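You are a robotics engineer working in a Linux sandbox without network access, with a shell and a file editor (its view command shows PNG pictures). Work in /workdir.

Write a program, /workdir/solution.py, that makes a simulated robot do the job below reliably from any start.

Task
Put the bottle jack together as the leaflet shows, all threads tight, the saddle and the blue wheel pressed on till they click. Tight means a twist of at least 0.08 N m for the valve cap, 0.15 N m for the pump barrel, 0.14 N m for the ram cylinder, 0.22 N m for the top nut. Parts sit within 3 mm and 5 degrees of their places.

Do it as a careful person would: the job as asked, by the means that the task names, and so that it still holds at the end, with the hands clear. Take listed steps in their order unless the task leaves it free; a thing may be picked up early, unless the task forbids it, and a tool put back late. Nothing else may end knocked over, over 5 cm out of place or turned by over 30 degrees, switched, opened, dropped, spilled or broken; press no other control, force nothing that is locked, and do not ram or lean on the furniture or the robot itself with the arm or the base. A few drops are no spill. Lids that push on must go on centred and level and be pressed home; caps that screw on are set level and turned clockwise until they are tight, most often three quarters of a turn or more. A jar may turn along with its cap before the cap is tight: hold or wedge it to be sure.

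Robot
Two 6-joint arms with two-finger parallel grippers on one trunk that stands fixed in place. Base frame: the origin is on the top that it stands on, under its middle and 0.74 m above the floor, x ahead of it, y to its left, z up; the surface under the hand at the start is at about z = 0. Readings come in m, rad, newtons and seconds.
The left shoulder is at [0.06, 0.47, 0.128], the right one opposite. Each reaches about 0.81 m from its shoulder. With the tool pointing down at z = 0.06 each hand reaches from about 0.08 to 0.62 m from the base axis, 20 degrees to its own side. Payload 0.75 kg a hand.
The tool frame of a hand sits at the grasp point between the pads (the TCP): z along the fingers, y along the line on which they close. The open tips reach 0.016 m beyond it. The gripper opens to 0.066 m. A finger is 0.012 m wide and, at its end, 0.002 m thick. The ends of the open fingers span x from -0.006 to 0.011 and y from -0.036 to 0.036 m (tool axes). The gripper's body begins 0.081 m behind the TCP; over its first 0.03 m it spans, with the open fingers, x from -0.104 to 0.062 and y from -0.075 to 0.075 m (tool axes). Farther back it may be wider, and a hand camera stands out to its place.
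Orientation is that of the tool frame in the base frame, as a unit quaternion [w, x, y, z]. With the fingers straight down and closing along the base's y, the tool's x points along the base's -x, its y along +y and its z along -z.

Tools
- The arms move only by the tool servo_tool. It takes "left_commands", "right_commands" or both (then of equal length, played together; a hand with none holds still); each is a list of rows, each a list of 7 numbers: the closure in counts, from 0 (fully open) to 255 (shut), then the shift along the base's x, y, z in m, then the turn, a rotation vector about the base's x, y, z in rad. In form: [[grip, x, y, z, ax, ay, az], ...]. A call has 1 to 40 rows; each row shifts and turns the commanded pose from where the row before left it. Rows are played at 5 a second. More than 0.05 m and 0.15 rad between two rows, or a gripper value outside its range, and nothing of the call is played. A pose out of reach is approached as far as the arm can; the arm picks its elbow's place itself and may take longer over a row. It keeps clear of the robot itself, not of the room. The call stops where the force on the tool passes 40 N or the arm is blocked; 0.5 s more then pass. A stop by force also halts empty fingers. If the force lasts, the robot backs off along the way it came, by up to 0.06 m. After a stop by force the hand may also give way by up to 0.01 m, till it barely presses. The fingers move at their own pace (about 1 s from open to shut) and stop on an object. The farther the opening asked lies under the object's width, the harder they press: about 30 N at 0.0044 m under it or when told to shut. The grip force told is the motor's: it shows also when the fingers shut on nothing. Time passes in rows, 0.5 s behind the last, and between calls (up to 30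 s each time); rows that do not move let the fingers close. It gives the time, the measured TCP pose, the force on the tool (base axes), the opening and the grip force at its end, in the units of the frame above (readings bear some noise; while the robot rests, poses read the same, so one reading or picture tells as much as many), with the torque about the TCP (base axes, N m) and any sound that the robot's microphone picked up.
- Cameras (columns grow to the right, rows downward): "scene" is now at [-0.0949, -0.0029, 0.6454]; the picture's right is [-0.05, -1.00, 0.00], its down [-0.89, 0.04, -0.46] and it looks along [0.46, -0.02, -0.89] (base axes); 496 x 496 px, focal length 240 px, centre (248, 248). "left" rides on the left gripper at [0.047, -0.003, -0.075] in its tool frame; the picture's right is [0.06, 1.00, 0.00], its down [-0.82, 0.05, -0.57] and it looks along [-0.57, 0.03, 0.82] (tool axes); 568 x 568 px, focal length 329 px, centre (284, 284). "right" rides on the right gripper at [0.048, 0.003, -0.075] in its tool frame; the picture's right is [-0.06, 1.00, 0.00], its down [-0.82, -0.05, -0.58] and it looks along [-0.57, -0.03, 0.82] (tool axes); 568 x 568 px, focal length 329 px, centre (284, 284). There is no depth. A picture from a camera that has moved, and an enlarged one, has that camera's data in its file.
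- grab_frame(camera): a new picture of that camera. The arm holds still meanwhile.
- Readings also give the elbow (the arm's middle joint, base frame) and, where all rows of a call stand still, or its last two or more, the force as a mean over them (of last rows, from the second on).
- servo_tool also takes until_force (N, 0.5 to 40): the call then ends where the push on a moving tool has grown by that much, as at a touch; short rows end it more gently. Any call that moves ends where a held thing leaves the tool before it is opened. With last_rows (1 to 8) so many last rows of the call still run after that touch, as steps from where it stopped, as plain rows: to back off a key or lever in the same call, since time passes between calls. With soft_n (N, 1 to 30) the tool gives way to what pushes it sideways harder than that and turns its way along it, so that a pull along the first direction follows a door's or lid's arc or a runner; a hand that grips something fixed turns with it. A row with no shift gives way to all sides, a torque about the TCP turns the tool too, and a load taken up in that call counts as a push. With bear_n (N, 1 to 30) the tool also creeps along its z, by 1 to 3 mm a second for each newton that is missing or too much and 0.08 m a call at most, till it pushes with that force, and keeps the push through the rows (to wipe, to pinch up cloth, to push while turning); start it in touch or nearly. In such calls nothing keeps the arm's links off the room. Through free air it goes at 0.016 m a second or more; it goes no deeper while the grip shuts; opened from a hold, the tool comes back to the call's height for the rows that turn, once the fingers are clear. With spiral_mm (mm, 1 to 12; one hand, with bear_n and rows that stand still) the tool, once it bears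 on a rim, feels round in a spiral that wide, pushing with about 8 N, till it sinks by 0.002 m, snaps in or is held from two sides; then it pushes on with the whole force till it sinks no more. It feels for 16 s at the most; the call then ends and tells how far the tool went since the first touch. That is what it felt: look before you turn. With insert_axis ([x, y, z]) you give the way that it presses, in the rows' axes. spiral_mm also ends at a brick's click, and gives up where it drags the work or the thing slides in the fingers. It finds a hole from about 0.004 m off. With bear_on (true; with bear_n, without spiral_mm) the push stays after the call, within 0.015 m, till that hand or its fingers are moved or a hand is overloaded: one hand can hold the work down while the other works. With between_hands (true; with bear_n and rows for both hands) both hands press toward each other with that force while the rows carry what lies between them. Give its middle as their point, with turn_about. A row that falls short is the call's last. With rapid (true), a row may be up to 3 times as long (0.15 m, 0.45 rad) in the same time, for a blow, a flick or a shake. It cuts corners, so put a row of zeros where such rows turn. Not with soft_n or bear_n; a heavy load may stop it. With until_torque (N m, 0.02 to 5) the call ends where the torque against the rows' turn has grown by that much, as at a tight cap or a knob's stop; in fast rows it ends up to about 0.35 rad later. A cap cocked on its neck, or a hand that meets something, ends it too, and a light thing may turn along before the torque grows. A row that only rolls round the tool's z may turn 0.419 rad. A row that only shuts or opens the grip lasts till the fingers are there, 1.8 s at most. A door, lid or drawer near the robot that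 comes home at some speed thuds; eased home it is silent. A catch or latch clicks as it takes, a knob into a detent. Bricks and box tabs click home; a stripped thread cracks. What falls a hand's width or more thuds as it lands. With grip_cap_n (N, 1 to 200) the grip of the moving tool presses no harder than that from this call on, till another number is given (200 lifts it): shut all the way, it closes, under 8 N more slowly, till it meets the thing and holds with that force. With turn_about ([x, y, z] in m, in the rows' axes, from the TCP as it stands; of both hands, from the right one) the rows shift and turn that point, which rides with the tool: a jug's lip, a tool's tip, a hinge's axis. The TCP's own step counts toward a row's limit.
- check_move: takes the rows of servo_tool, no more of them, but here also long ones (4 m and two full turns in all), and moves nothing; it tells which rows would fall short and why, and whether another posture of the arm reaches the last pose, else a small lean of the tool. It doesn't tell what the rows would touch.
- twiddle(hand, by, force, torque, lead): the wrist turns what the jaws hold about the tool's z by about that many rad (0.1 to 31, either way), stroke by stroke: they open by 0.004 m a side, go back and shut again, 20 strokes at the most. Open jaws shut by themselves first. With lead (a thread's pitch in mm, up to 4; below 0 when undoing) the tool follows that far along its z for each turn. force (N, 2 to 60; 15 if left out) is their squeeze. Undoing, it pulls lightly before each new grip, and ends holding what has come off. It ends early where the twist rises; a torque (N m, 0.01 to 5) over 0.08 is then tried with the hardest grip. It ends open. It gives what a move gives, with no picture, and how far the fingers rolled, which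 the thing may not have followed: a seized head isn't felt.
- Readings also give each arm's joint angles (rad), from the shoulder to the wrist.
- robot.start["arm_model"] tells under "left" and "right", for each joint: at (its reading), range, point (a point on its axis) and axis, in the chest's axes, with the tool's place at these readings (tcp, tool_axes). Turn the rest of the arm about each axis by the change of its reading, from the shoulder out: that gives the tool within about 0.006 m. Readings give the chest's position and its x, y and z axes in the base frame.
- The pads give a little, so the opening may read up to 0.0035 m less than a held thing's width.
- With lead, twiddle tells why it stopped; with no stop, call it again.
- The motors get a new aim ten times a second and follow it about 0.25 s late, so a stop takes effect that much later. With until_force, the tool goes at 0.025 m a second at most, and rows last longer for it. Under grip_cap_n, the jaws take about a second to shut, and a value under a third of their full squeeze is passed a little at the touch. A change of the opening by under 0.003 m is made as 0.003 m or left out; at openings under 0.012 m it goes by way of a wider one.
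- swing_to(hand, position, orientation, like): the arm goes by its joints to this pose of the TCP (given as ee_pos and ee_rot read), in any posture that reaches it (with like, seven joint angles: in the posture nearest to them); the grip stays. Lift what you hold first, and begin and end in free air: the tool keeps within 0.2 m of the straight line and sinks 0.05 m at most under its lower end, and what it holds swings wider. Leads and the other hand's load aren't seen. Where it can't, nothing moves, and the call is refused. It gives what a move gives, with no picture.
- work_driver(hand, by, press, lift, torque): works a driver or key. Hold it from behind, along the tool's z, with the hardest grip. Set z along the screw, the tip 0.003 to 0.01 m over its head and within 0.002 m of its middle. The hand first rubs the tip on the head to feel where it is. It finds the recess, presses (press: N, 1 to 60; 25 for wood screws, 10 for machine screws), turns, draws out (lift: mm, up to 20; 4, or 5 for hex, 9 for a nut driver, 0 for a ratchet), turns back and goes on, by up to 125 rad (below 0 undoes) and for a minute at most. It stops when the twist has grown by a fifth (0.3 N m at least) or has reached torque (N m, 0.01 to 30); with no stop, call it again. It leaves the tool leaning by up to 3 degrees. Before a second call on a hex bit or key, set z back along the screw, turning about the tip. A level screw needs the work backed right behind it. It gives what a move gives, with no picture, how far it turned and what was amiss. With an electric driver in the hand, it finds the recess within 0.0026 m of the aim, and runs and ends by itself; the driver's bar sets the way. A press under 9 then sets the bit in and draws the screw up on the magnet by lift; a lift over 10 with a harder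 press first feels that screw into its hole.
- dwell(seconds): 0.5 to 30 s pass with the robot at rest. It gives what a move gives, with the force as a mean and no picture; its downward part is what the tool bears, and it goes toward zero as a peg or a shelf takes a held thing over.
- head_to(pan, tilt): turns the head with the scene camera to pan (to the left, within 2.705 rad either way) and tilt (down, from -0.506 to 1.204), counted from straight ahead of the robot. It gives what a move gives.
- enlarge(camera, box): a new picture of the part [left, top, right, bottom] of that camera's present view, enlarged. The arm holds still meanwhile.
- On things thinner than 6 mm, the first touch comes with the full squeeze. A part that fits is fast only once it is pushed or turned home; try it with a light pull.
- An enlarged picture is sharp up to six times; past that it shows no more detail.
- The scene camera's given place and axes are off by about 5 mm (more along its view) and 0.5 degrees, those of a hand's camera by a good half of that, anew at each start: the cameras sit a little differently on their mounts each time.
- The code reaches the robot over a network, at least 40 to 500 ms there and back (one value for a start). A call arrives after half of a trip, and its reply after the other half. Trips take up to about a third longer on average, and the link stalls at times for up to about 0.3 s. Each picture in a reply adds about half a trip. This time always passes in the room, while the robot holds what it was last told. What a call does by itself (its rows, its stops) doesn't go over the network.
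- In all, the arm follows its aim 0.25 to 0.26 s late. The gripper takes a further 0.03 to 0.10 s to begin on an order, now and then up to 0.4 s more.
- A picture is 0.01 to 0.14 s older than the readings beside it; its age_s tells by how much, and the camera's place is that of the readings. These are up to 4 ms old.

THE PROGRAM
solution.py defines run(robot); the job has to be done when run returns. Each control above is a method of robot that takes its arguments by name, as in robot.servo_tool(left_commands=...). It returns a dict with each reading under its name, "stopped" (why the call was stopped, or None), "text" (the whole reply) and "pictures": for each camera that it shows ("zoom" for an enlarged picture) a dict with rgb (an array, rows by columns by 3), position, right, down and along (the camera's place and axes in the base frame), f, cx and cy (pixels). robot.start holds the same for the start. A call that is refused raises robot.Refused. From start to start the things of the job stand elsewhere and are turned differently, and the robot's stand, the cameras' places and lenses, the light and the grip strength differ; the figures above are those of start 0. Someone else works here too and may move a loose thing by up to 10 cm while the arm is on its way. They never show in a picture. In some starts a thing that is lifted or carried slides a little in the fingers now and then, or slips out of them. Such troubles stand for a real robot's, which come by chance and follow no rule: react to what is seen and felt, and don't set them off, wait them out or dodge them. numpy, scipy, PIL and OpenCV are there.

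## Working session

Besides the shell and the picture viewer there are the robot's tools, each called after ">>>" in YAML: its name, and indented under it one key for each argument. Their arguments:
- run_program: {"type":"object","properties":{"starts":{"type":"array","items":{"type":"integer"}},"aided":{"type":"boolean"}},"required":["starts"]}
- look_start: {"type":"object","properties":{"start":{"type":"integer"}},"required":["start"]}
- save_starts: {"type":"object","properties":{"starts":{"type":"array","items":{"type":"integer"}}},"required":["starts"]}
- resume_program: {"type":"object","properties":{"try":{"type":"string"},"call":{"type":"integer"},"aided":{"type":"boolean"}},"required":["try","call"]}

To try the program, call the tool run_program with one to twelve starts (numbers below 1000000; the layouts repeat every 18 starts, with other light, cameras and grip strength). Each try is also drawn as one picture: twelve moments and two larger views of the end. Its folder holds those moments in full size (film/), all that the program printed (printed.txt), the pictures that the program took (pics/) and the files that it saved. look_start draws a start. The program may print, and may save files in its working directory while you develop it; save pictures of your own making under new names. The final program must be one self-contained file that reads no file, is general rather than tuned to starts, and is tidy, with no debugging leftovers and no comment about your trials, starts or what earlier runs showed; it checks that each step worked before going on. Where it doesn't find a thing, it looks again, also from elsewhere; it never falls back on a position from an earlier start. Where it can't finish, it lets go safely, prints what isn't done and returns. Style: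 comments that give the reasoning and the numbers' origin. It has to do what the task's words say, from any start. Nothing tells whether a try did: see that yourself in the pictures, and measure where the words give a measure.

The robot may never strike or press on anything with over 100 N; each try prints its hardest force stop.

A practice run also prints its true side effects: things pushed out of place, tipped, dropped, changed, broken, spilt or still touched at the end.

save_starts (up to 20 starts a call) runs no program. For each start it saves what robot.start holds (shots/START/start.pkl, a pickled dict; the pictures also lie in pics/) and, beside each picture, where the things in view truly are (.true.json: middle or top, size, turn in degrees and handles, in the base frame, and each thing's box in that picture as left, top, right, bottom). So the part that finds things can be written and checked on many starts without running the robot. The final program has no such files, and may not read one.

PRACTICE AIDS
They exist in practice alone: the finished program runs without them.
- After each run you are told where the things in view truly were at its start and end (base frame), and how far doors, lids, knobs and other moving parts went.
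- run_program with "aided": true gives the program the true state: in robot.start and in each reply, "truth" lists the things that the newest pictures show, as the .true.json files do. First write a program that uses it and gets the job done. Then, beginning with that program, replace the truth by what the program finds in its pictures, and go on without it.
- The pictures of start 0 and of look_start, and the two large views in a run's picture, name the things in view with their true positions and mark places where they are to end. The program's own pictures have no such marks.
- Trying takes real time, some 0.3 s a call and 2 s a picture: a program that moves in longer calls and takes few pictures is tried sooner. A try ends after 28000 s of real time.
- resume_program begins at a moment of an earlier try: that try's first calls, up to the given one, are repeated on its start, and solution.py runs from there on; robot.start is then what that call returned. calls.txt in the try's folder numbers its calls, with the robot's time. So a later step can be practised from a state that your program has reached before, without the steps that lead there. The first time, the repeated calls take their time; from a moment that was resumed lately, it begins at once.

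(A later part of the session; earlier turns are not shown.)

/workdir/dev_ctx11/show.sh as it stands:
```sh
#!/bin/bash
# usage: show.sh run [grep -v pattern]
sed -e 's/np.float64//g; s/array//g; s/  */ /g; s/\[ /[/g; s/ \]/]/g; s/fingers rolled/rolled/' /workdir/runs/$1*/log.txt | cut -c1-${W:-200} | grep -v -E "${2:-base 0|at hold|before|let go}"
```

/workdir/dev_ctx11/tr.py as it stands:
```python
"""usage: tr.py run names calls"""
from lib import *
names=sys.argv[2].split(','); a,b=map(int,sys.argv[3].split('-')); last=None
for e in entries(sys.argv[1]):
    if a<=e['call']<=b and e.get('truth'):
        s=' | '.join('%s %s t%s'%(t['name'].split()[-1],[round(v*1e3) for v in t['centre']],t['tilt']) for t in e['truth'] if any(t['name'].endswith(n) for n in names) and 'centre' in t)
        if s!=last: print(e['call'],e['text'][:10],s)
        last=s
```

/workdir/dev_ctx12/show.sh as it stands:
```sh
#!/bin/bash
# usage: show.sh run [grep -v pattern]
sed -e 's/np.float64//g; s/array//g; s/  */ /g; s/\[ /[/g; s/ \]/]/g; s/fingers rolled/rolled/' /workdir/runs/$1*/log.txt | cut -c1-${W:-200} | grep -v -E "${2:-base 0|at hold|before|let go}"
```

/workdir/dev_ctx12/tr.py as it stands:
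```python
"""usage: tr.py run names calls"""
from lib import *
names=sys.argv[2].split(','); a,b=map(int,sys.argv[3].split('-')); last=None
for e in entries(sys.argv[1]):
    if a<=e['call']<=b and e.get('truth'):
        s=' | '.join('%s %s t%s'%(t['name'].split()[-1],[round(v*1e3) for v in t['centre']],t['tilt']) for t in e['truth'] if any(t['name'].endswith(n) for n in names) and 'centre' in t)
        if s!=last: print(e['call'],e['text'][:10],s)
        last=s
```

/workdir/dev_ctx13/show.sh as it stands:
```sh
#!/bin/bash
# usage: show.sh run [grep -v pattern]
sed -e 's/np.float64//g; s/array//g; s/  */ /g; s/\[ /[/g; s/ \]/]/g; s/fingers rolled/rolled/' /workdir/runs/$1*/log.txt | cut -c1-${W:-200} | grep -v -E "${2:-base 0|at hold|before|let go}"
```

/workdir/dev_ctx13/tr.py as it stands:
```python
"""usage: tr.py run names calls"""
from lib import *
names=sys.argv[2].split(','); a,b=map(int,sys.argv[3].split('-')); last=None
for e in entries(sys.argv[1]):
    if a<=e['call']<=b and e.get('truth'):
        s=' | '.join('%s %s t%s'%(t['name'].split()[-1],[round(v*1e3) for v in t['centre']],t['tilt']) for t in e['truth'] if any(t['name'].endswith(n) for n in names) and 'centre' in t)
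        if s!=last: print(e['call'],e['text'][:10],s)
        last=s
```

```bash
cd /workdir/dev && W=200 ./show.sh 050_start121 "zzzz" | awk -F'[][]' '$2>=880 && $2<=965' | grep -v "advance\|trim"; awk '/^\[(89[0-9]|90[0-9]|91[0-9])\]/{p=1} /^\[920\]/{exit} p' /workdir/runs/050_start121/replies.txt | cut -c1-330; python3 tr.py 050_start121 "cylinder" 800-1000
```

```text
[880] press [0.42 -1.16 3.82] [-0.9 3.2 21.3]
[881] press [0.42 -1.16 3.72] [-1.3 4.2 24.2]
[883] pressed 0.000 3.720
[890] base 0.667 [-0.06 -0.1 -0.26 -0.06 -0.01 -0.01]
[890] seated seal 0.618 0.658 [-0.37 -1.26 2.05] 7.652
[890] saved 6 wall 1818 cpu 136 clock 1263
[890] plan cylinder 8.744 right tilts [45, 45] to [150. -25. 0.] cam [-0.53 -0.47] hold Hold(station=62, lean=0.7853981633974483, aside=0, cant=0, rise=0)
[894] refind cylinder 0.936 [-0.78 1.31 0.] 0.506
[898] at hold [0.4 0.25 -0.13 -5.21 -1.71 0.93]
[899] gripped 30.800 [-0.25 -0.12 0.78 -4.01 -1.36 -0.67]
[904] TROUBLE the right arm was stopped in row 2 (right hand): the arm was blocked; the commanded pose is now the measured one
[904] saved trouble904 wall 1852 cpu 144 clock 1294
[907] travel right True 1 114
[908] TROUBLE the right arm was stopped in row 5 (right hand): the force on the tool passed its limit at 40 N (the readings are from after the stop); the commanded pose is now the measured one
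[908] saved trouble908 wall 1859 cpu 144 clock 1299
[913] TROUBLE the right arm was stopped in row 3 (right hand): the force on the tool passed its limit at 40 N (the readings are from after the stop); the commanded pose is now the measured one
[913] saved trouble913 wall 1865 cpu 144 clock 1304
[915] travel right True 1 95
[916] TROUBLE the right arm was stopped in row 6 (right hand): the force on the tool passed its limit at 40 N (the readings are from after the stop); the commanded pose is now the measured one
[916] saved trouble916 wall 1870 cpu 145 clock 1308
[921] travel right True 1 99
[930] refresh True []
[930] stock []
[930] travel right True 1 57
[933] load cylinder True 30.800 ((0.05), ([0.17, 0.01, 0.04, 0.01, -0. , 0.01])) ((0.45), ([0.28, -0.46, 0.14, -0.22, -8.22, -0.24]))
[936] put left -1.7 side [0.4 -0.5 0.] tilt [0.06 -0.09 -0.13] F [0.23 0.62 -1.2] w 30.8 stops so far: 4, the hardest at 40 N
[937] let go [179.44 -267.59 63.88] [-0.26 -0.27 0.3]
[944] measure base 0.691 [0.19 0.37 -0.21 -0.2 0.08 0.06]
[944] saved placed wall 1919 cpu 150 clock 1346
[944] plan cylinder 0.006 right tilts [0, 0] to [150. 0. 0.] cam [0.67 -0.75] hold Hold(station=100, lean=0.0, aside=0, cant=0, rise=0)
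[948] refind cylinder 0.868 [-1.97 -1.83 -0.] -3.375
[952] at hold [0.12 -0.32 -0.34 2.75 0.51 3.57]
[953] gripped 30.900 [0.16 -0.1 -0.43 0.99 -0.37 3.57]
[956] travel right True 1 52
[959] load cylinder False 30.900 ((0.37), ([-0.73, -0.01, 0.52, -0.03, -0.63, 0.])) ((0.55), ([-1.81, -0.36, 2. , -0.2 , -0.18, 0.]))
[965] put left -1.4 side [0.35 2.44 0.] tilt [-0.1 -0.57 -0.35] F [0.35 2.02 -0.96] w 30.9 stops so far: 4, the hardest at 40 N
[890] grab_frame {'camera': 'left'}
[891] servo_tool {'left_commands': 16}
    clock: 1274.4 | left_ee_pos: [0.2553, 0.4633, 0.296] | left_force: [3.7, 0.6, 2.7] | left_moment: [-0.02, -0.19, 0.04] | left_width: 0.0483 | left_grasp_force: 0.2
[892] servo_tool {'right_commands': 23}
    clock: 1279.7 | right_ee_pos: [0.4491, -0.0246, 0.1482] | right_force: [-7.9, -9.2, -3.8] | right_moment: [0.04, -0.07, -0.04] | right_width: 0.0483 | right_grasp_force: 0.1
[893] servo_tool {'right_commands': 2}
    clock: 1280.7 | right_ee_pos: [0.449, -0.0238, 0.1485] | right_force: [-4.7, -6.2, -0.6] | right_mean force: [-6.02, -6.29, -1.88] | right_moment: [0.01, -0.03, -0.06] | right_width: 0.0483 | right_grasp_force: 0.0
[894] grab_frame {'camera': 'right'}
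[895] servo_tool {'right_commands': 12}
    clock: 1283.9 | right_ee_pos: [0.4784, 0.0165, 0.0628] | right_force: [7.7, 6.8, -1.8] | right_moment: [-0.11, 0.01, 0.13] | right_width: 0.0483 | right_grasp_force: 0.0
[896] servo_tool {'right_commands': 6}
    clock: 1285.7 | right_ee_pos: [0.4904, 0.0447, 0.0599] | right_force: [-5.5, -6.0, 1.2] | right_moment: [-0.01, 0.06, 0.0] | right_width: 0.0483 | right_grasp_force: 0.1
[897] servo_tool {'right_commands': 1}
    clock: 1286.5 | right_ee_pos: [0.4904, 0.0439, 0.0469] | right_force: [-6.7, -6.6, 1.2] | right_moment: [0.07, -0.03, -0.09] | right_width: 0.0483 | right_grasp_force: 0.1
[898] servo_tool {'right_commands': 2}
    clock: 1287.5 | right_ee_pos: [0.4963, 0.0624, 0.0281] | right_force: [-7.7, -6.7, 1.1] | right_moment: [0.07, -0.05, -0.01] | right_width: 0.0483 | right_grasp_force: 0.0
[899] servo_tool {'right_commands': 1}
    clock: 1288.7 | right_ee_pos: [0.497, 0.0633, 0.0279] | right_force: [-3.0, -3.9, 1.5] | right_mean force: [-4.87, -5.39, 1.7] | right_moment: [-0.01, 0.05, -0.05] | right_width: 0.0308 | right_grasp_force: 24.4
[900] servo_tool {'right_commands': 2}
    clock: 1289.7 | right_ee_pos: [0.4965, 0.0624, 0.028] | right_force: [-0.6, 0.2, -4.2] | right_moment: [0.22, -0.1, -0.1] | right_width: 0.0308 | right_grasp_force: 24.0
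[901] servo_tool {'right_commands': 1}
    clock: 1290.5 | right_ee_pos: [0.4958, 0.0616, 0.0284] | right_force: [3.4, 3.2, -6.4] | right_moment: [0.22, -0.11, -0.11] | right_width: 0.0308 | right_grasp_force: 23.9
[902] servo_tool {'right_commands': 3}
    clock: 1291.7 | right_ee_pos: [0.4954, 0.0614, 0.0396] | right_force: [10.6, 11.0, -10.4] | right_moment: [-0.06, 0.03, -0.02] | right_width: 0.0308 | right_grasp_force: 23.9
[903] servo_tool {'right_commands': 2}
    clock: 1292.7 | right_ee_pos: [0.496, 0.0633, 0.0457] | right_force: [14.8, 16.2, -13.8] | right_moment: [0.04, -0.07, -0.07] | right_width: 0.0308 | right_grasp_force: 23.7
[904] servo_tool {'right_commands': 2}
    clock: 1294.0 | right_ee_pos: [0.4974, 0.0648, 0.0491] | right_force: [-1.0, -0.7, -2.1] | right_moment: [0.01, -0.12, -0.05] | right_width: 0.0308 | right_grasp_force: 23.6 | stops so far: 1 | stopped in row 2 (right hand): the arm was blocked; the commanded pose is now the measured one
[905] servo_tool {'right_commands': 1}
    clock: 1294.9 | right_ee_pos: [0.4962, 0.0635, 0.0498] | right_force: [-4.6, -4.9, -3.7] | right_moment: [0.05, -0.02, -0.06] | right_width: 0.0308 | right_grasp_force: 24.0 | stops so far: 1
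[906] servo_tool {'right_commands': 2}
    clock: 1295.9 | right_ee_pos: [0.4973, 0.0634, 0.0534] | right_force: [1.3, 2.2, -6.8] | right_moment: [0.07, -0.01, -0.05] | right_width: 0.0308 | right_grasp_force: 24.0 | stops so far: 1
[907] servo_tool {'right_commands': 2}
    clock: 1296.9 | right_ee_pos: [0.4984, 0.0646, 0.0644] | right_force: [4.5, 4.2, -8.2] | right_moment: [0.07, 0.0, -0.03] | right_width: 0.0308 | right_grasp_force: 23.7 | stops so far: 1
[908] servo_tool {'right_commands': 27}
    clock: 1298.8 | right_ee_pos: [0.4917, 0.0508, 0.0354] | right_force: [-7.4, -6.4, -3.8] | right_moment: [-0.01, -0.13, -0.05] | right_width: 0.0308 | right_grasp_force: 23.4 | stops so far: 2, the hardest at 40 N | stopped in row 5 (right hand): the force on the tool passed its limit at 40 N (the readings are from after the
[909] servo_tool {'right_commands': 1}
    clock: 1299.5 | right_ee_pos: [0.4931, 0.0528, 0.0428] | right_force: [-4.6, -5.7, -4.6] | right_moment: [0.06, -0.05, -0.06] | right_width: 0.0308 | right_grasp_force: 24.2 | stops so far: 2, the hardest at 40 N
[910] servo_tool {'right_commands': 1}
    clock: 1300.4 | right_ee_pos: [0.4917, 0.051, 0.0404] | right_force: [9.9, 9.8, -6.7] | right_moment: [0.09, -0.07, -0.08] | right_width: 0.0308 | right_grasp_force: 24.5 | stops so far: 2, the hardest at 40 N
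[911] servo_tool {'right_commands': 2}
    clock: 1301.3 | right_ee_pos: [0.4913, 0.0512, 0.0518] | right_force: [6.0, 6.5, -10.4] | right_moment: [0.11, -0.06, -0.06] | right_width: 0.0308 | right_grasp_force: 23.8 | stops so far: 2, the hardest at 40 N
[912] servo_tool {'right_commands': 2}
    clock: 1302.3 | right_ee_pos: [0.4913, 0.0505, 0.0574] | right_force: [13.1, 12.2, -11.9] | right_moment: [0.11, -0.05, -0.09] | right_width: 0.0308 | right_grasp_force: 23.8 | stops so far: 2, the hardest at 40 N
[913] servo_tool {'right_commands': 3}
    clock: 1304.0 | right_ee_pos: [0.4902, 0.0524, 0.0689] | right_force: [3.1, 3.8, -2.6] | right_moment: [-0.09, 0.02, 0.01] | right_width: 0.0308 | right_grasp_force: 23.6 | stops so far: 3, the hardest at 40 N | stopped in row 3 (right hand): the force on the tool passed its limit at 40 N (the readings are from after the sto
[914] servo_tool {'right_commands': 1}
    clock: 1304.9 | right_ee_pos: [0.4898, 0.052, 0.0729] | right_force: [-5.3, -5.1, -5.1] | right_moment: [0.08, -0.03, -0.04] | right_width: 0.0308 | right_grasp_force: 24.0 | stops so far: 3, the hardest at 40 N
[915] servo_tool {'right_commands': 1}
    clock: 1305.7 | right_ee_pos: [0.4903, 0.0511, 0.0787] | right_force: [-3.7, -2.4, -5.8] | right_moment: [0.09, -0.07, -0.07] | right_width: 0.0308 | right_grasp_force: 24.2 | stops so far: 3, the hardest at 40 N
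[916] servo_tool {'right_commands': 28}
    clock: 1307.9 | right_ee_pos: [0.4828, 0.0326, 0.0437] | right_force: [-9.1, -7.3, -2.7] | right_moment: [0.01, -0.09, -0.09] | right_width: 0.0308 | right_grasp_force: 23.9 | stops so far: 4, the hardest at 40 N | stopped in row 6 (right hand): the force on the tool passed its limit at 40 N (the readings are from after the 
[917] servo_tool {'right_commands': 1}
    clock: 1308.7 | right_ee_pos: [0.4828, 0.0335, 0.0474] | right_force: [2.1, 1.0, -4.2] | right_moment: [-0.11, 0.12, 0.03] | right_width: 0.0308 | right_grasp_force: 24.1 | stops so far: 4, the hardest at 40 N
[918] servo_tool {'right_commands': 1}
    clock: 1309.5 | right_ee_pos: [0.4826, 0.033, 0.0531] | right_force: [-0.9, -1.4, -6.6] | right_moment: [0.11, -0.03, -0.07] | right_width: 0.0308 | right_grasp_force: 24.6 | stops so far: 4, the hardest at 40 N
[919] servo_tool {'right_commands': 2}
    clock: 1310.5 | right_ee_pos: [0.4837, 0.0344, 0.0688] | right_force: [6.0, 5.5, -7.0] | right_moment: [-0.08, 0.02, 0.03] | right_width: 0.0308 | right_grasp_force: 23.8 | stops so far: 4, the hardest at 40 N
806 base 0.527 cylinder [495, 77, 15] t90
930 stock [] cylinder [263, -464, 309] t92
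933 load cylin cylinder [173, -281, 99] t171
948 refind cyl cylinder [174, -276, 58] t180
959 load cylin cylinder [151, 2, 97] t179
973 refind cyl cylinder [149, 1, 58] t180
989 load cylin cylinder [298, 143, 128] t178
997 load cylin cylinder [295, 141, 100] t180
```

```bash
cd /workdir/dev && cat m5_arm.py m6_room.py
```

```text
# ---------------------------------------------------------------- the arms
# Lengths and ranges are those of robot.start["arm_model"]. Angles about a link's own length count
# the same way round for both arms here; the left arm reads them with the other sign.

SHOULDER = {"left": pose((0.06, 0.47, 0.128)), "right": pose((0.06, -0.47, 0.128))}
UPPER_ARM, FOREARM, HAND = np.array([0.06, 0, 0.3]), 0.3, 0.1997
CRANK = np.arctan2(UPPER_ARM[0], UPPER_ARM[2])
# The ranges less what the joints may be misread by. Elbow and wrist also stay clear of being
# straight, where a small step of the tool would take a large one of the joints.
LOWEST = np.array([-2.9, -1.7, CRANK + 0.4, -2.9, 0.3, -2.9])
HIGHEST = np.array([2.9, 1.12, 2.9, 2.9, 2.08, 2.9])
DOWN = turn(Y * np.pi)   # the tool's axes when it points straight down


def links(shoulder, q):
    """The elbow, the wrist and the tool's pose at these joint angles."""
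    upper = shoulder[:3, :3] @ turn(Z * q[0]) @ turn(Y * q[1])
    lower = upper @ turn(Y * q[2])
    tool = lower @ turn(Z * q[3]) @ turn(Y * q[4]) @ turn(Z * q[5])
    elbow = shoulder[:3, 3] + upper @ UPPER_ARM
    wrist = elbow + lower[:, 2] * FOREARM
    return elbow, wrist, pose(wrist + tool[:, 2] * HAND, tool)


def tool_at(shoulder, q):
    return links(shoulder, q)[2]


def joints_for(shoulder, T):
    """The joint angles for a pose of the tool, with the elbow up. Out of reach, the elbow is straight."""
    T = inv(shoulder) @ T
    x, y, z = T[:3, 3] - T[:3, 2] * HAND
    upper = np.linalg.norm(UPPER_ARM)
    bend = np.arccos(np.clip((x * x + y * y + z * z - upper ** 2 - FOREARM ** 2) / (2 * upper * FOREARM), -1, 1))
    lift = np.arctan2(np.hypot(x, y), z) - np.arctan2(FOREARM * np.sin(bend), upper + FOREARM * np.cos(bend))
    waist = np.arctan2(y, x)
    R = (turn(Z * waist) @ turn(Y * (lift + bend))).T @ T[:3, :3]
    return np.array([waist, lift - CRANK, bend + CRANK, np.arctan2(R[1, 2], R[0, 2]),
                     np.arccos(np.clip(R[2, 2], -1, 1)), np.arctan2(R[2, 1], -R[2, 0])])


def leeway(q):
    """How far the joints are from their bounds; negative beyond them."""
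    return min(np.min(q - LOWEST), np.min(HIGHEST - q))


def row_between(A, B):
    return np.r_[B[:3, 3] - A[:3, 3], turn_of(B[:3, :3] @ A[:3, :3].T)]


OPEN = 66 * MM
STILL = np.zeros(6)
# By how much its aim must lead a joint before it slides, from small steps to and fro.
STICTION = np.array([3.5, 12, 9, 2.5, 4.5, 2.5]) * 1e-3
HANG = 1.2 * DEG   # by how much the hand hangs under a fresh aim, as the joints give


class Trouble(Exception):
    """A step went otherwise than it should."""


class Arm:
    """One arm. Its joints are misread by constant offsets, and both it and its camera are mounted a little
    otherwise than told; once that is known, q and T are its true angles and the tool's true pose."""

    def __init__(self, robot, side):
        self.robot, self.side = robot, side
        self.shoulder, self.offsets = SHOULDER[side], np.zeros(6)
        self.closure = 0
        self.load = None          # the thing in the fingers, and its pose in the tool's axes
        self.hold = None          # how it was taken
        self.jolted = False       # whether it has since been tilted or has met something
        self.push = 0             # the force that the hand was last told to bear down with
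        self.clicks = 0
        self.mishaps = []         # the tool's poses at which the present step has gone wrong
        self.note(robot.start)
        self.aim_afresh()
        self.told_mount = inv(self.T) @ Picture(robot.start["pictures"][side]).T
        self.mount = self.told_mount

    def note(self, reply):
        w, *xyz = reply[self.side + "_ee_rot"]
        self.read = joints_for(SHOULDER[self.side], pose(reply[self.side + "_ee_pos"], Rotation.from_quat([*xyz, w]).as_matrix()))
        self.clock, self.width = reply["clock"], reply[self.side + "_width"]
        self.force = np.array(reply.get(self.side + "_mean force", reply[self.side + "_force"]))
        self.twist = reply[self.side + "_moment"] @ self.T[:3, 2]
        self.clicks += any(sound in reply.get("text", "") for sound in ("snap", "click"))
        return reply

    @property
    def q(self):
        return self.read + self.offsets

    @property
    def T(self):
        return tool_at(self.shoulder, self.q)

    def joints(self, T):
        return joints_for(self.shoulder, T)

    def aim_afresh(self):
        """At the start and after a stop, the robot aims at where its hand is."""
        self.lead = np.zeros(6)   # how far each joint's aim is from where it would rest without friction
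        self.aimed = turn(-HANG * turn(Z * self.read[0]) @ Y) @ tool_at(SHOULDER[self.side], self.read)[:3, :3]

    @property
    def slant(self):
        """The turn from the tool's axes as they are read to those that the rows have added up to."""
        return self.aimed @ tool_at(SHOULDER[self.side], self.read)[:3, :3].T

    def aim_for(self, q):
        """The pose to aim at for these true angles, but for a steady shift. The slant comes
        from the joints' give, so it must stay in the arm's plane when the hand rolls."""
        T, waist = tool_at(SHOULDER[self.side], q - self.offsets), turn(Z * (q - self.q)[0])
        return pose(T[:3, 3], waist @ self.slant @ waist.T @ T[:3, :3])

    def look(self):
        """A picture from the hand's camera, with the camera's true pose. The joints creep on after a
        move and a picture is older than its readings, so the arm first comes to rest."""
        self.play([STILL] * 2)
        pic = Picture(self.robot.grab_frame(camera=self.side)["pictures"][self.side])
        self.read = pic.read = joints_for(SHOULDER[self.side], pic.T @ inv(self.told_mount))
        pic.T = self.T @ self.mount
        return pic

    def in_view(self, load=True):
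        """The fingers and what they hold, as bodies in the camera's axes."""
        bodies = [(finger_solids(round(self.width / MM)), inv(self.mount))]
        if load and self.load:
            bodies.append((SHAPE[self.load[0].kind], inv(self.mount) @ self.load[1]))
        return bodies

    def play(self, steps, **options):
        """Play rows of shifts and turns, in as many calls as it takes."""
        rows = [[int(self.closure), *map(float, step)] for step in steps]
        for first in range(0, len(rows), 40):
            reply = self.note(self.robot.servo_tool(**{self.side + "_commands": rows[first:first + 40]}, **options))
            for row in rows[first:first + 40]:
                self.aimed = turn(row[4:]) @ self.aimed
            if reply["stopped"] or np.linalg.norm(turn_of(self.slant)) > 12 * DEG:
                self.aim_afresh()
            if self.load and (self.width < 0.3 * HOLDS[self.load[0].kind][0] * MM or "left the tool" in (reply["stopped"] or "")):
                (thing, held), self.load = self.load, None
                thing.T = self.T @ held
                raise Trouble("the %s slipped out of the fingers" % thing.kind)
            if reply["stopped"]:
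                if "spiral_mm" in options or "until_torque" in options or "left the tool" in reply["stopped"]:
                    break
                raise Trouble("the %s arm was %s" % (self.side, reply["stopped"]))
        return reply

    def follow(self, way, speed=0.03, **options):
        """Go by a list of joint angles, starting and ending gently. speed is in m a row; the tool
        turns by 4 rad for each m of that, which keeps under the 0.15 rad that a row may have. A nearly
        straight elbow goes slowly, as its friction reads as a large force then."""
        way = np.array([self.q, *way])
        fine = np.vstack([np.linspace(a, b, int(np.abs(b - a).max() / 0.02) + 1, endpoint=False)
                          for a, b in zip(way, way[1:])] + [way[-1]])
        poses = [self.aim_for(q) for q in fine]
        steps = np.array([row_between(a, b) for a, b in zip(poses, poses[1:])])
        elbow = np.abs(np.diff(fine[:, 2])) * 0.35 / np.maximum(fine[1:, 2] - CRANK, 0.4) ** 2
        lengths = [np.linalg.norm(steps[:, :3], axis=1), np.linalg.norm(steps[:, 3:], axis=1) / 4, elbow]
        done = np.r_[0, np.cumsum(np.max(lengths, axis=0) + 1e-9)]
        count = int(done[-1] / speed) + 1
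        pace = np.convolve(np.ones(count), np.ones(min(count, 3)))
        marks = np.r_[0, np.cumsum(pace)] / pace.sum() * done[-1]
        stops = np.array([np.interp(marks, done, joint) for joint in fine.T]).T
        poses = [self.aim_for(q) for q in stops]
        steps = [row_between(a, b) for a, b in zip(poses, poses[1:])]
        reply = self.play(steps, **options)
        for change in () if reply["stopped"] else np.diff(stops, axis=0):
            self.lead = np.clip(self.lead + change, -STICTION, STICTION)
        return reply

    def line_to(self, T, speed=0.015):
        """Take the tool straight to a pose."""
        start = self.T
        count = int(max(np.linalg.norm((T - start)[:3, 3]) / 0.005, np.linalg.norm(turn_of(inv(start) @ T)) / 0.1)) + 1
        return self.follow([self.joints(between(start, T, k / count)) for k in range(count + 1)], speed)

    def shift_aim(self, change, **options):
        """Shift the joints' aims by these angles."""
        row = row_between(self.aim_for(self.q), self.aim_for(self.q + change))
        count = int(max(np.linalg.norm(row[:3]) / 0.015, np.linalg.norm(row[3:]) / 0.08)) + 1
        return self.play([row / count] * count, **options)

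    def step_to(self, T, **options):
        """One short step to a pose, aiming each joint that is to move ahead by its stiction.
        Gives by how much the joints fell short, beyond that."""
        change, before = self.joints(T) - self.q, self.read
        lead = 0.8 * STICTION * np.clip(change / 0.004, -1, 1)
        self.shift_aim(change + lead - self.lead, **options)
        lead += change - (self.read - before)
        self.lead = np.clip(lead, -STICTION, STICTION)
        return lead - self.lead

    def settle_at(self, T, within=1.0 * MM, point=(0, 0, 0.015), tries=6):
        """Step toward a pose until a point that rides with the tool is where it should be. A force
        beyond what friction shows means that the hand has come down on something; it then eases off."""
        wound, force = np.zeros(6), max(6, self.force[2])
        for _ in range(tries):
            if self.off(T, point) < within:
                break
            wound += self.step_to(T)
            if self.force[2] > force + 12:
                log("landed", self.force, (self.T - T)[:3, 3] * 1e3)
                self.shift_aim(-wound)
                break
        return self.off(T, point) < within

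    def off(self, T, point):
        """How far the tool is from a pose; a degree counts like a millimetre."""
        return max(np.linalg.norm(carry(self.T, point) - carry(T, point)),
                   np.linalg.norm(turn_of(inv(T) @ self.T)) * MM / DEG)

    def open_to(self, width):
        """Set the opening for the rows to come."""
        self.closure = round(255 * np.clip(1 - width / OPEN, 0, 1))

    def grip(self, width, **options):
        self.open_to(width)
        return self.play([STILL], **options)


# ---------------------------------------------------------------- keeping clear

def link_solid(a, b, radius):
    length = np.linalg.norm(b - a)
    return rod(FINGER, radius, -30, length / MM + 30, at=a / MM, rot=swing(Z, (b - a) / length))


def arm_bodies(arm):
    elbow, wrist, T = links(arm.shoulder, arm.q)
    return [(PALM + finger_solids(round(arm.width / MM)), T),
            ([link_solid(arm.shoulder[:3, 3], elbow, 60), link_solid(elbow, wrist, 40)], np.eye(4))]


# The mast with its foot, and the arms' pedestals.
STAND = [rod(FINGER, 50, 0, 55), box(FINGER, -200, 32, -32, 32, 0, 700),
         *(rod(FINGER, radius, 0, top, at=(60, y, 0)) for y in (470, -470) for radius, top in ((103, 20), (76, 100), (66, 170)))]


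# The robot keeps its hands this far from its shoulders' axes, and refuses to go on otherwise.
GUARDS = [rod(FINGER, 88, 40, 190, at=(60, y, 0)) for y in (470, -470)]


@functools.lru_cache(64)
def hand_skin(width):
    """Points on the hand in the tool's axes, each with the room that it wants beyond that of the tips."""
    points = np.vstack([s.skin((3.5 if k % 4 == 0 else 8) * MM) for k, s in enumerate(finger_solids(width))]
                       + [s.skin(12 * MM) for s in PALM])
    return points, np.interp(points[:, 2], [-0.08, 0.0], [4 * MM, 0])


class Room:
    """What an arm must keep clear of: the table, the robot's stand and a list of bodies."""

    def __init__(self, arm, bodies):
        self.shoulder = arm.shoulder
        self.solids = [(solid, inv(T)) for solids, T in [(STAND + GUARDS, np.eye(4)), *bodies] for solid in solids]
        self.centres = np.array([carry(inv(back), solid.centre) for solid, back in self.solids])
        self.radii = np.array([solid.radius for solid, _ in self.solids])

    def gap(self, points, wants=0.0, enough=0.04, table=True):
        """The least distance of points from anything, less what each wants; at most enough."""
        wants = np.broadcast_to(wants, len(points))
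        least = min(enough, np.min(points[:, 2] - wants)) if table else enough
        low, high = (points - wants[:, None]).min(axis=0), (points + wants[:, None]).max(axis=0)
        away = np.linalg.norm(self.centres - np.clip(self.centres, low, high), axis=1) - self.radii
        for k in np.argsort(away):
            if away[k] > max(least, 0):
                break
            solid, back = self.solids[k]
            least = min(least, np.min(solid.gaps(carry(back, points)) - wants))
        return least

    def clearance(self, q, width, load=None, enough=0.04, tips=True, table=True):
        """How much room the arm has at these joint angles. load holds points that ride with the tool."""
        elbow, wrist, T = links(self.shoulder, q)
        points, wants = hand_skin(round(width / MM))
        if not tips:
            points, wants = points[points[:, 2] < 0], wants[points[:, 2] < 0]
        points = carry(T, points)
        least = self.gap(points, wants, enough, table)
        least = self.gap(np.linspace(elbow, wrist, 8), 0.045, least)
        if load is not None:
            least = self.gap(carry(T, load), 0, least)
        # With the wrist bent far, the bracket on the hand can meet the arm's own forearm.
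        # That needs no margin, so its gap counts tenfold.
        back = unit(elbow - wrist)
        nearest = wrist + np.maximum((points - wrist) @ back, 0.105)[:, None] * back
        least = min(least, 10 * (np.linalg.norm(points - nearest, axis=1).min() - 0.045))
        return least

    def way(self, start, goal, width, load=None, margin=0.025, steady=False):
        """Joint angles that lead from start to goal through free air, or None. Two trees of free
        steps grow toward each other from the ends. Near an end that has less room than the margin,
        so much less is asked. A steady way tilts the hand no more than its ends ask for."""
        ends = [(q, min(self.clearance(q, width, load), margin) - 1.5 * MM) for q in (start, goal)]
        # How far the hand gets by a radian of each joint, roughly.
        lever = np.array([0.5, 0.5, 0.4, 0.2, 0.25, 0.1])
        spare = min(0, leeway(start), leeway(goal)) - 0.01

        def leg(a, b):
            shares = np.linspace(0, 1, int(np.linalg.norm((b - a) * lever) / 0.012) + 2)
            if not steady:
                return a + np.outer(shares, b - a)
            A, B = tool_at(self.shoulder, a), tool_at(self.shoulder, b)
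            return np.array([joints_for(self.shoulder, between(A, B, share)) for share in shares])

        def free(a, b):
            steps = leg(a, b)
            if min(map(leeway, steps)) < spare or np.abs(np.diff(steps, axis=0)).max() > 0.5:
                return False
            for k in sorted(range(1, len(steps)), key=lambda k: -(k & -k)):
                need = min(margin, *(room + 0.15 * np.linalg.norm((steps[k] - end) * lever) for end, room in ends))
                if self.clearance(steps[k], width, load, need) < need:
                    return False
            return True

        def shortened(way):
            for _ in range(2):
                legs = [leg(a, b) for a, b in zip(way, way[1:])]
                way = [q for steps in legs for q in (steps[0], steps[len(steps) // 2])] + [way[-1]]
                short, k = [way[0]], 0
                while k < len(way) - 1:
                    k = next((j for j in range(len(way) - 1, k + 1, -1) if free(way[k], way[j])), k + 1)
                    short.append(way[k])
                way = short
            return np.vstack([leg(a, b)[1:] for a, b in zip(way, way[1:])])

        if free(start, goal):
            return leg(start, goal)[1:]
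        chance = np.random.default_rng(0)
        trees = [[(start, None)], [(goal, None)]]
        for n in range(600):
            mine, other = trees[n % 2], trees[1 - n % 2]
            centre = between(tool_at(self.shoulder, mine[0][0]), tool_at(self.shoulder, other[0][0]), chance.random() ** 2)
            spread = 0.03 + n * 0.0004
            T = shifted(centre, chance.normal(size=3) * spread + Z * 2 * spread)
            if steady:
                q = joints_for(self.shoulder, pose(T[:3, 3], turn(Z * chance.normal() * 12 * spread) @ T[:3, :3]))
            else:
                q = np.clip(joints_for(self.shoulder, T) + chance.normal(size=6) * spread * [0, 1, 1, 2, 4, 4], LOWEST, HIGHEST)
            nodes = [min(tree, key=lambda node: np.linalg.norm((node[0] - q) * lever)) for tree in (mine, other)]
            if leeway(q) >= 0 and free(nodes[0][0], q):
                mine.append((q, nodes[0]))
                if free(nodes[1][0], q):
                    way = [q]
                    for node in nodes:
                        way.reverse()
                        while node:
                            way.append(node[0])
                            node = node[1]
                    return shortened(way if n % 2 == 0 else way[::-1])
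        return None
```

```bash
cd /workdir/dev && cat lib.py | head -60; cat t_why.py; grep -h "plan " /workdir/runs/050_start*/log.txt /workdir/runs/044_start*/log.txt | awk '$4>1.9{print $3,$4,$5}' | sort -k2 -n -r | head -20 | tr '\n' ';'
```

```text
import glob,os,pickle,sys,time
from PIL import Image, ImageDraw
_d=os.path.dirname(os.path.abspath(__file__))
def source(): return ''.join(open(f).read() for f in sorted(glob.glob(_d+'/m[0-9]*.py')))
for _f in sorted(glob.glob(_d+'/m[0-9]*.py')): exec(compile(open(_f).read(),_f,'exec'))
np.set_printoptions(precision=2,suppress=True,linewidth=170)
def overlay(pic,bodies,scale=1,cols=((0,255,0),(0,255,255),(255,0,255),(255,255,0)),gain=1.4,others=()):
    im=np.clip(pic.rgb*gain,0,255).astype(np.uint8)
    im=cv2.resize(im,None,fx=scale,fy=scale,interpolation=cv2.INTER_CUBIC)
    for i,(s,T) in enumerate(bodies):
        o=Outline(pic,s,T,[b for j,b in enumerate(bodies) if j!=i]+list(others))
        for p in pic.pixels(carry(T,o.points)):
            q=np.rint((p+.5)*scale-.5).astype(int); im[max(q[1],0):q[1]+1+(scale>=2),max(q[0],0):q[0]+1+(scale>=2)]=cols[i%len(cols)]
    return im
def sheet(ims,n,fn='/tmp/a.png',labels=None):
    h=max(i.shape[0] for i in ims); w=max(i.shape[1] for i in ims)
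    W=Image.new('RGB',(w*n,h*((len(ims)+n-1)//n)))
    for k,i in enumerate(ims):
        im=Image.fromarray(np.ascontiguousarray(i))
        if labels: ImageDraw.Draw(im).text((3,3),str(labels[k]),fill=(255,255,255))
        W.paste(im,(w*(k%n),h*(k//n)))
    W.save(fn)
exec(open(_d+'/devhead.py').read())
def log(*a,**k):
    if os.environ.get("V"): print(*a)
def unpack(d):
    T=d['T']; p=Picture(dict(rgb=d['rgb'],f=d['f'],cx=d['centre'][0]+.5,cy=d['centre'][1]+.5,right=T[:3,0],down=T[:3,1],along=T[:3,2],position=T[:3,3])); p.read=d['read']; return p
def entries(run):
    f=open(glob.glob(f'{_d}/../runs/{run}*/log.pkl')[0],'rb'); out=[]
    while True:
        try: e=pickle.load(f)
        except EOFError: return out
        out.append({k:(unpack(v) if isinstance(v,dict) and 'rgb' in v else v) for k,v in e.items()})
def calls(run,a=0,b=10**9):
    f=open(glob.glob(f'{_d}/../runs/{run}*/calls.pkl')[0],'rb'); out=[]
    while True:
        try: c=pickle.load(f)
        except EOFError: return out
        if c[0]>b: return out
        if c[0]>=a: out.append(c)
def rot_of(r,side):
    w,*x=r[side+'_ee_rot']; return Rotation.from_quat([*x,w]).as_matrix()
from t_site import *
def why(lay,n,arms=('left','right'),leans=None):
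    d=[d for d in glob.glob('../runs/040_*') if int(d[-2:])%18==lay][0]; b=bench_of(d); seat=STEPS[n]
    base=Thing('base',b.base.T); base.fitted=[s for e in STEPS[:n] for s in e.solids]
    rooms=rooms_of(b,[t.body for t in [base,*b.fixtures]]); site=seat_site(rooms,seat,base)
    print('==',lay,seat.kind,site.T[:3,3],[ (r.centre[:2]) for r in b.loose if r.kind==seat.kind])
    for side in arms:
        a=b.arms[side]; out=[]
        for h,x in ways_to_hold(seat.kind,site.T):
            if x>0 or h[2]<0: continue
            tools=[site.T@hold_on(*h,r) for r in rolls(seat.kind,seat)]
            S=[(site.strain(a,T),T) for T in tools]; ok=[(c,w,T) for (c,w),T in S if c<np.inf]
            if ok:
                c,w,T=min(ok,key=lambda o:o[0]); 
                s='%d:n%d %.1f b%.1f q%.1f best %.1f'%(round(h[1]/DEG),len(ok),c,site.blindness(a,T),site.squeeze(a,w),site.best(a,h)[0])
                if seat.kind in RINGS: s+=' rack '+'/'.join('%.1f'%Site(rooms,r.kind,r.T).best(a,h)[0] for r in b.loose if r.kind==seat.kind)
                out.append(s)
        print(' ',side,' | '.join(out))
if __name__=='__main__':
    why(17,4,['left']); why(4,4,['left']); why(5,5); why(6,6,['left']); why(6,17); why(15,17)
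cylinder 8.744 right;cylinder 2.798 left;ram 2.626 right;barrel 2.323 right;barrel 2.322 right;barrel 2.314 right;barrel 2.312 right;barrel 2.311 right;barrel 2.297 right;barrel 2.160 right;cylinder 2.093 right;tank 2.056 left;barrel 2.016 left;pin 1.994 right;cylinder 1.977 left;nut 1.969 right;cylinder 1.964 right;cylinder 1.962 left;cylinder 1.950 right;cylinder 1.939 right;
```

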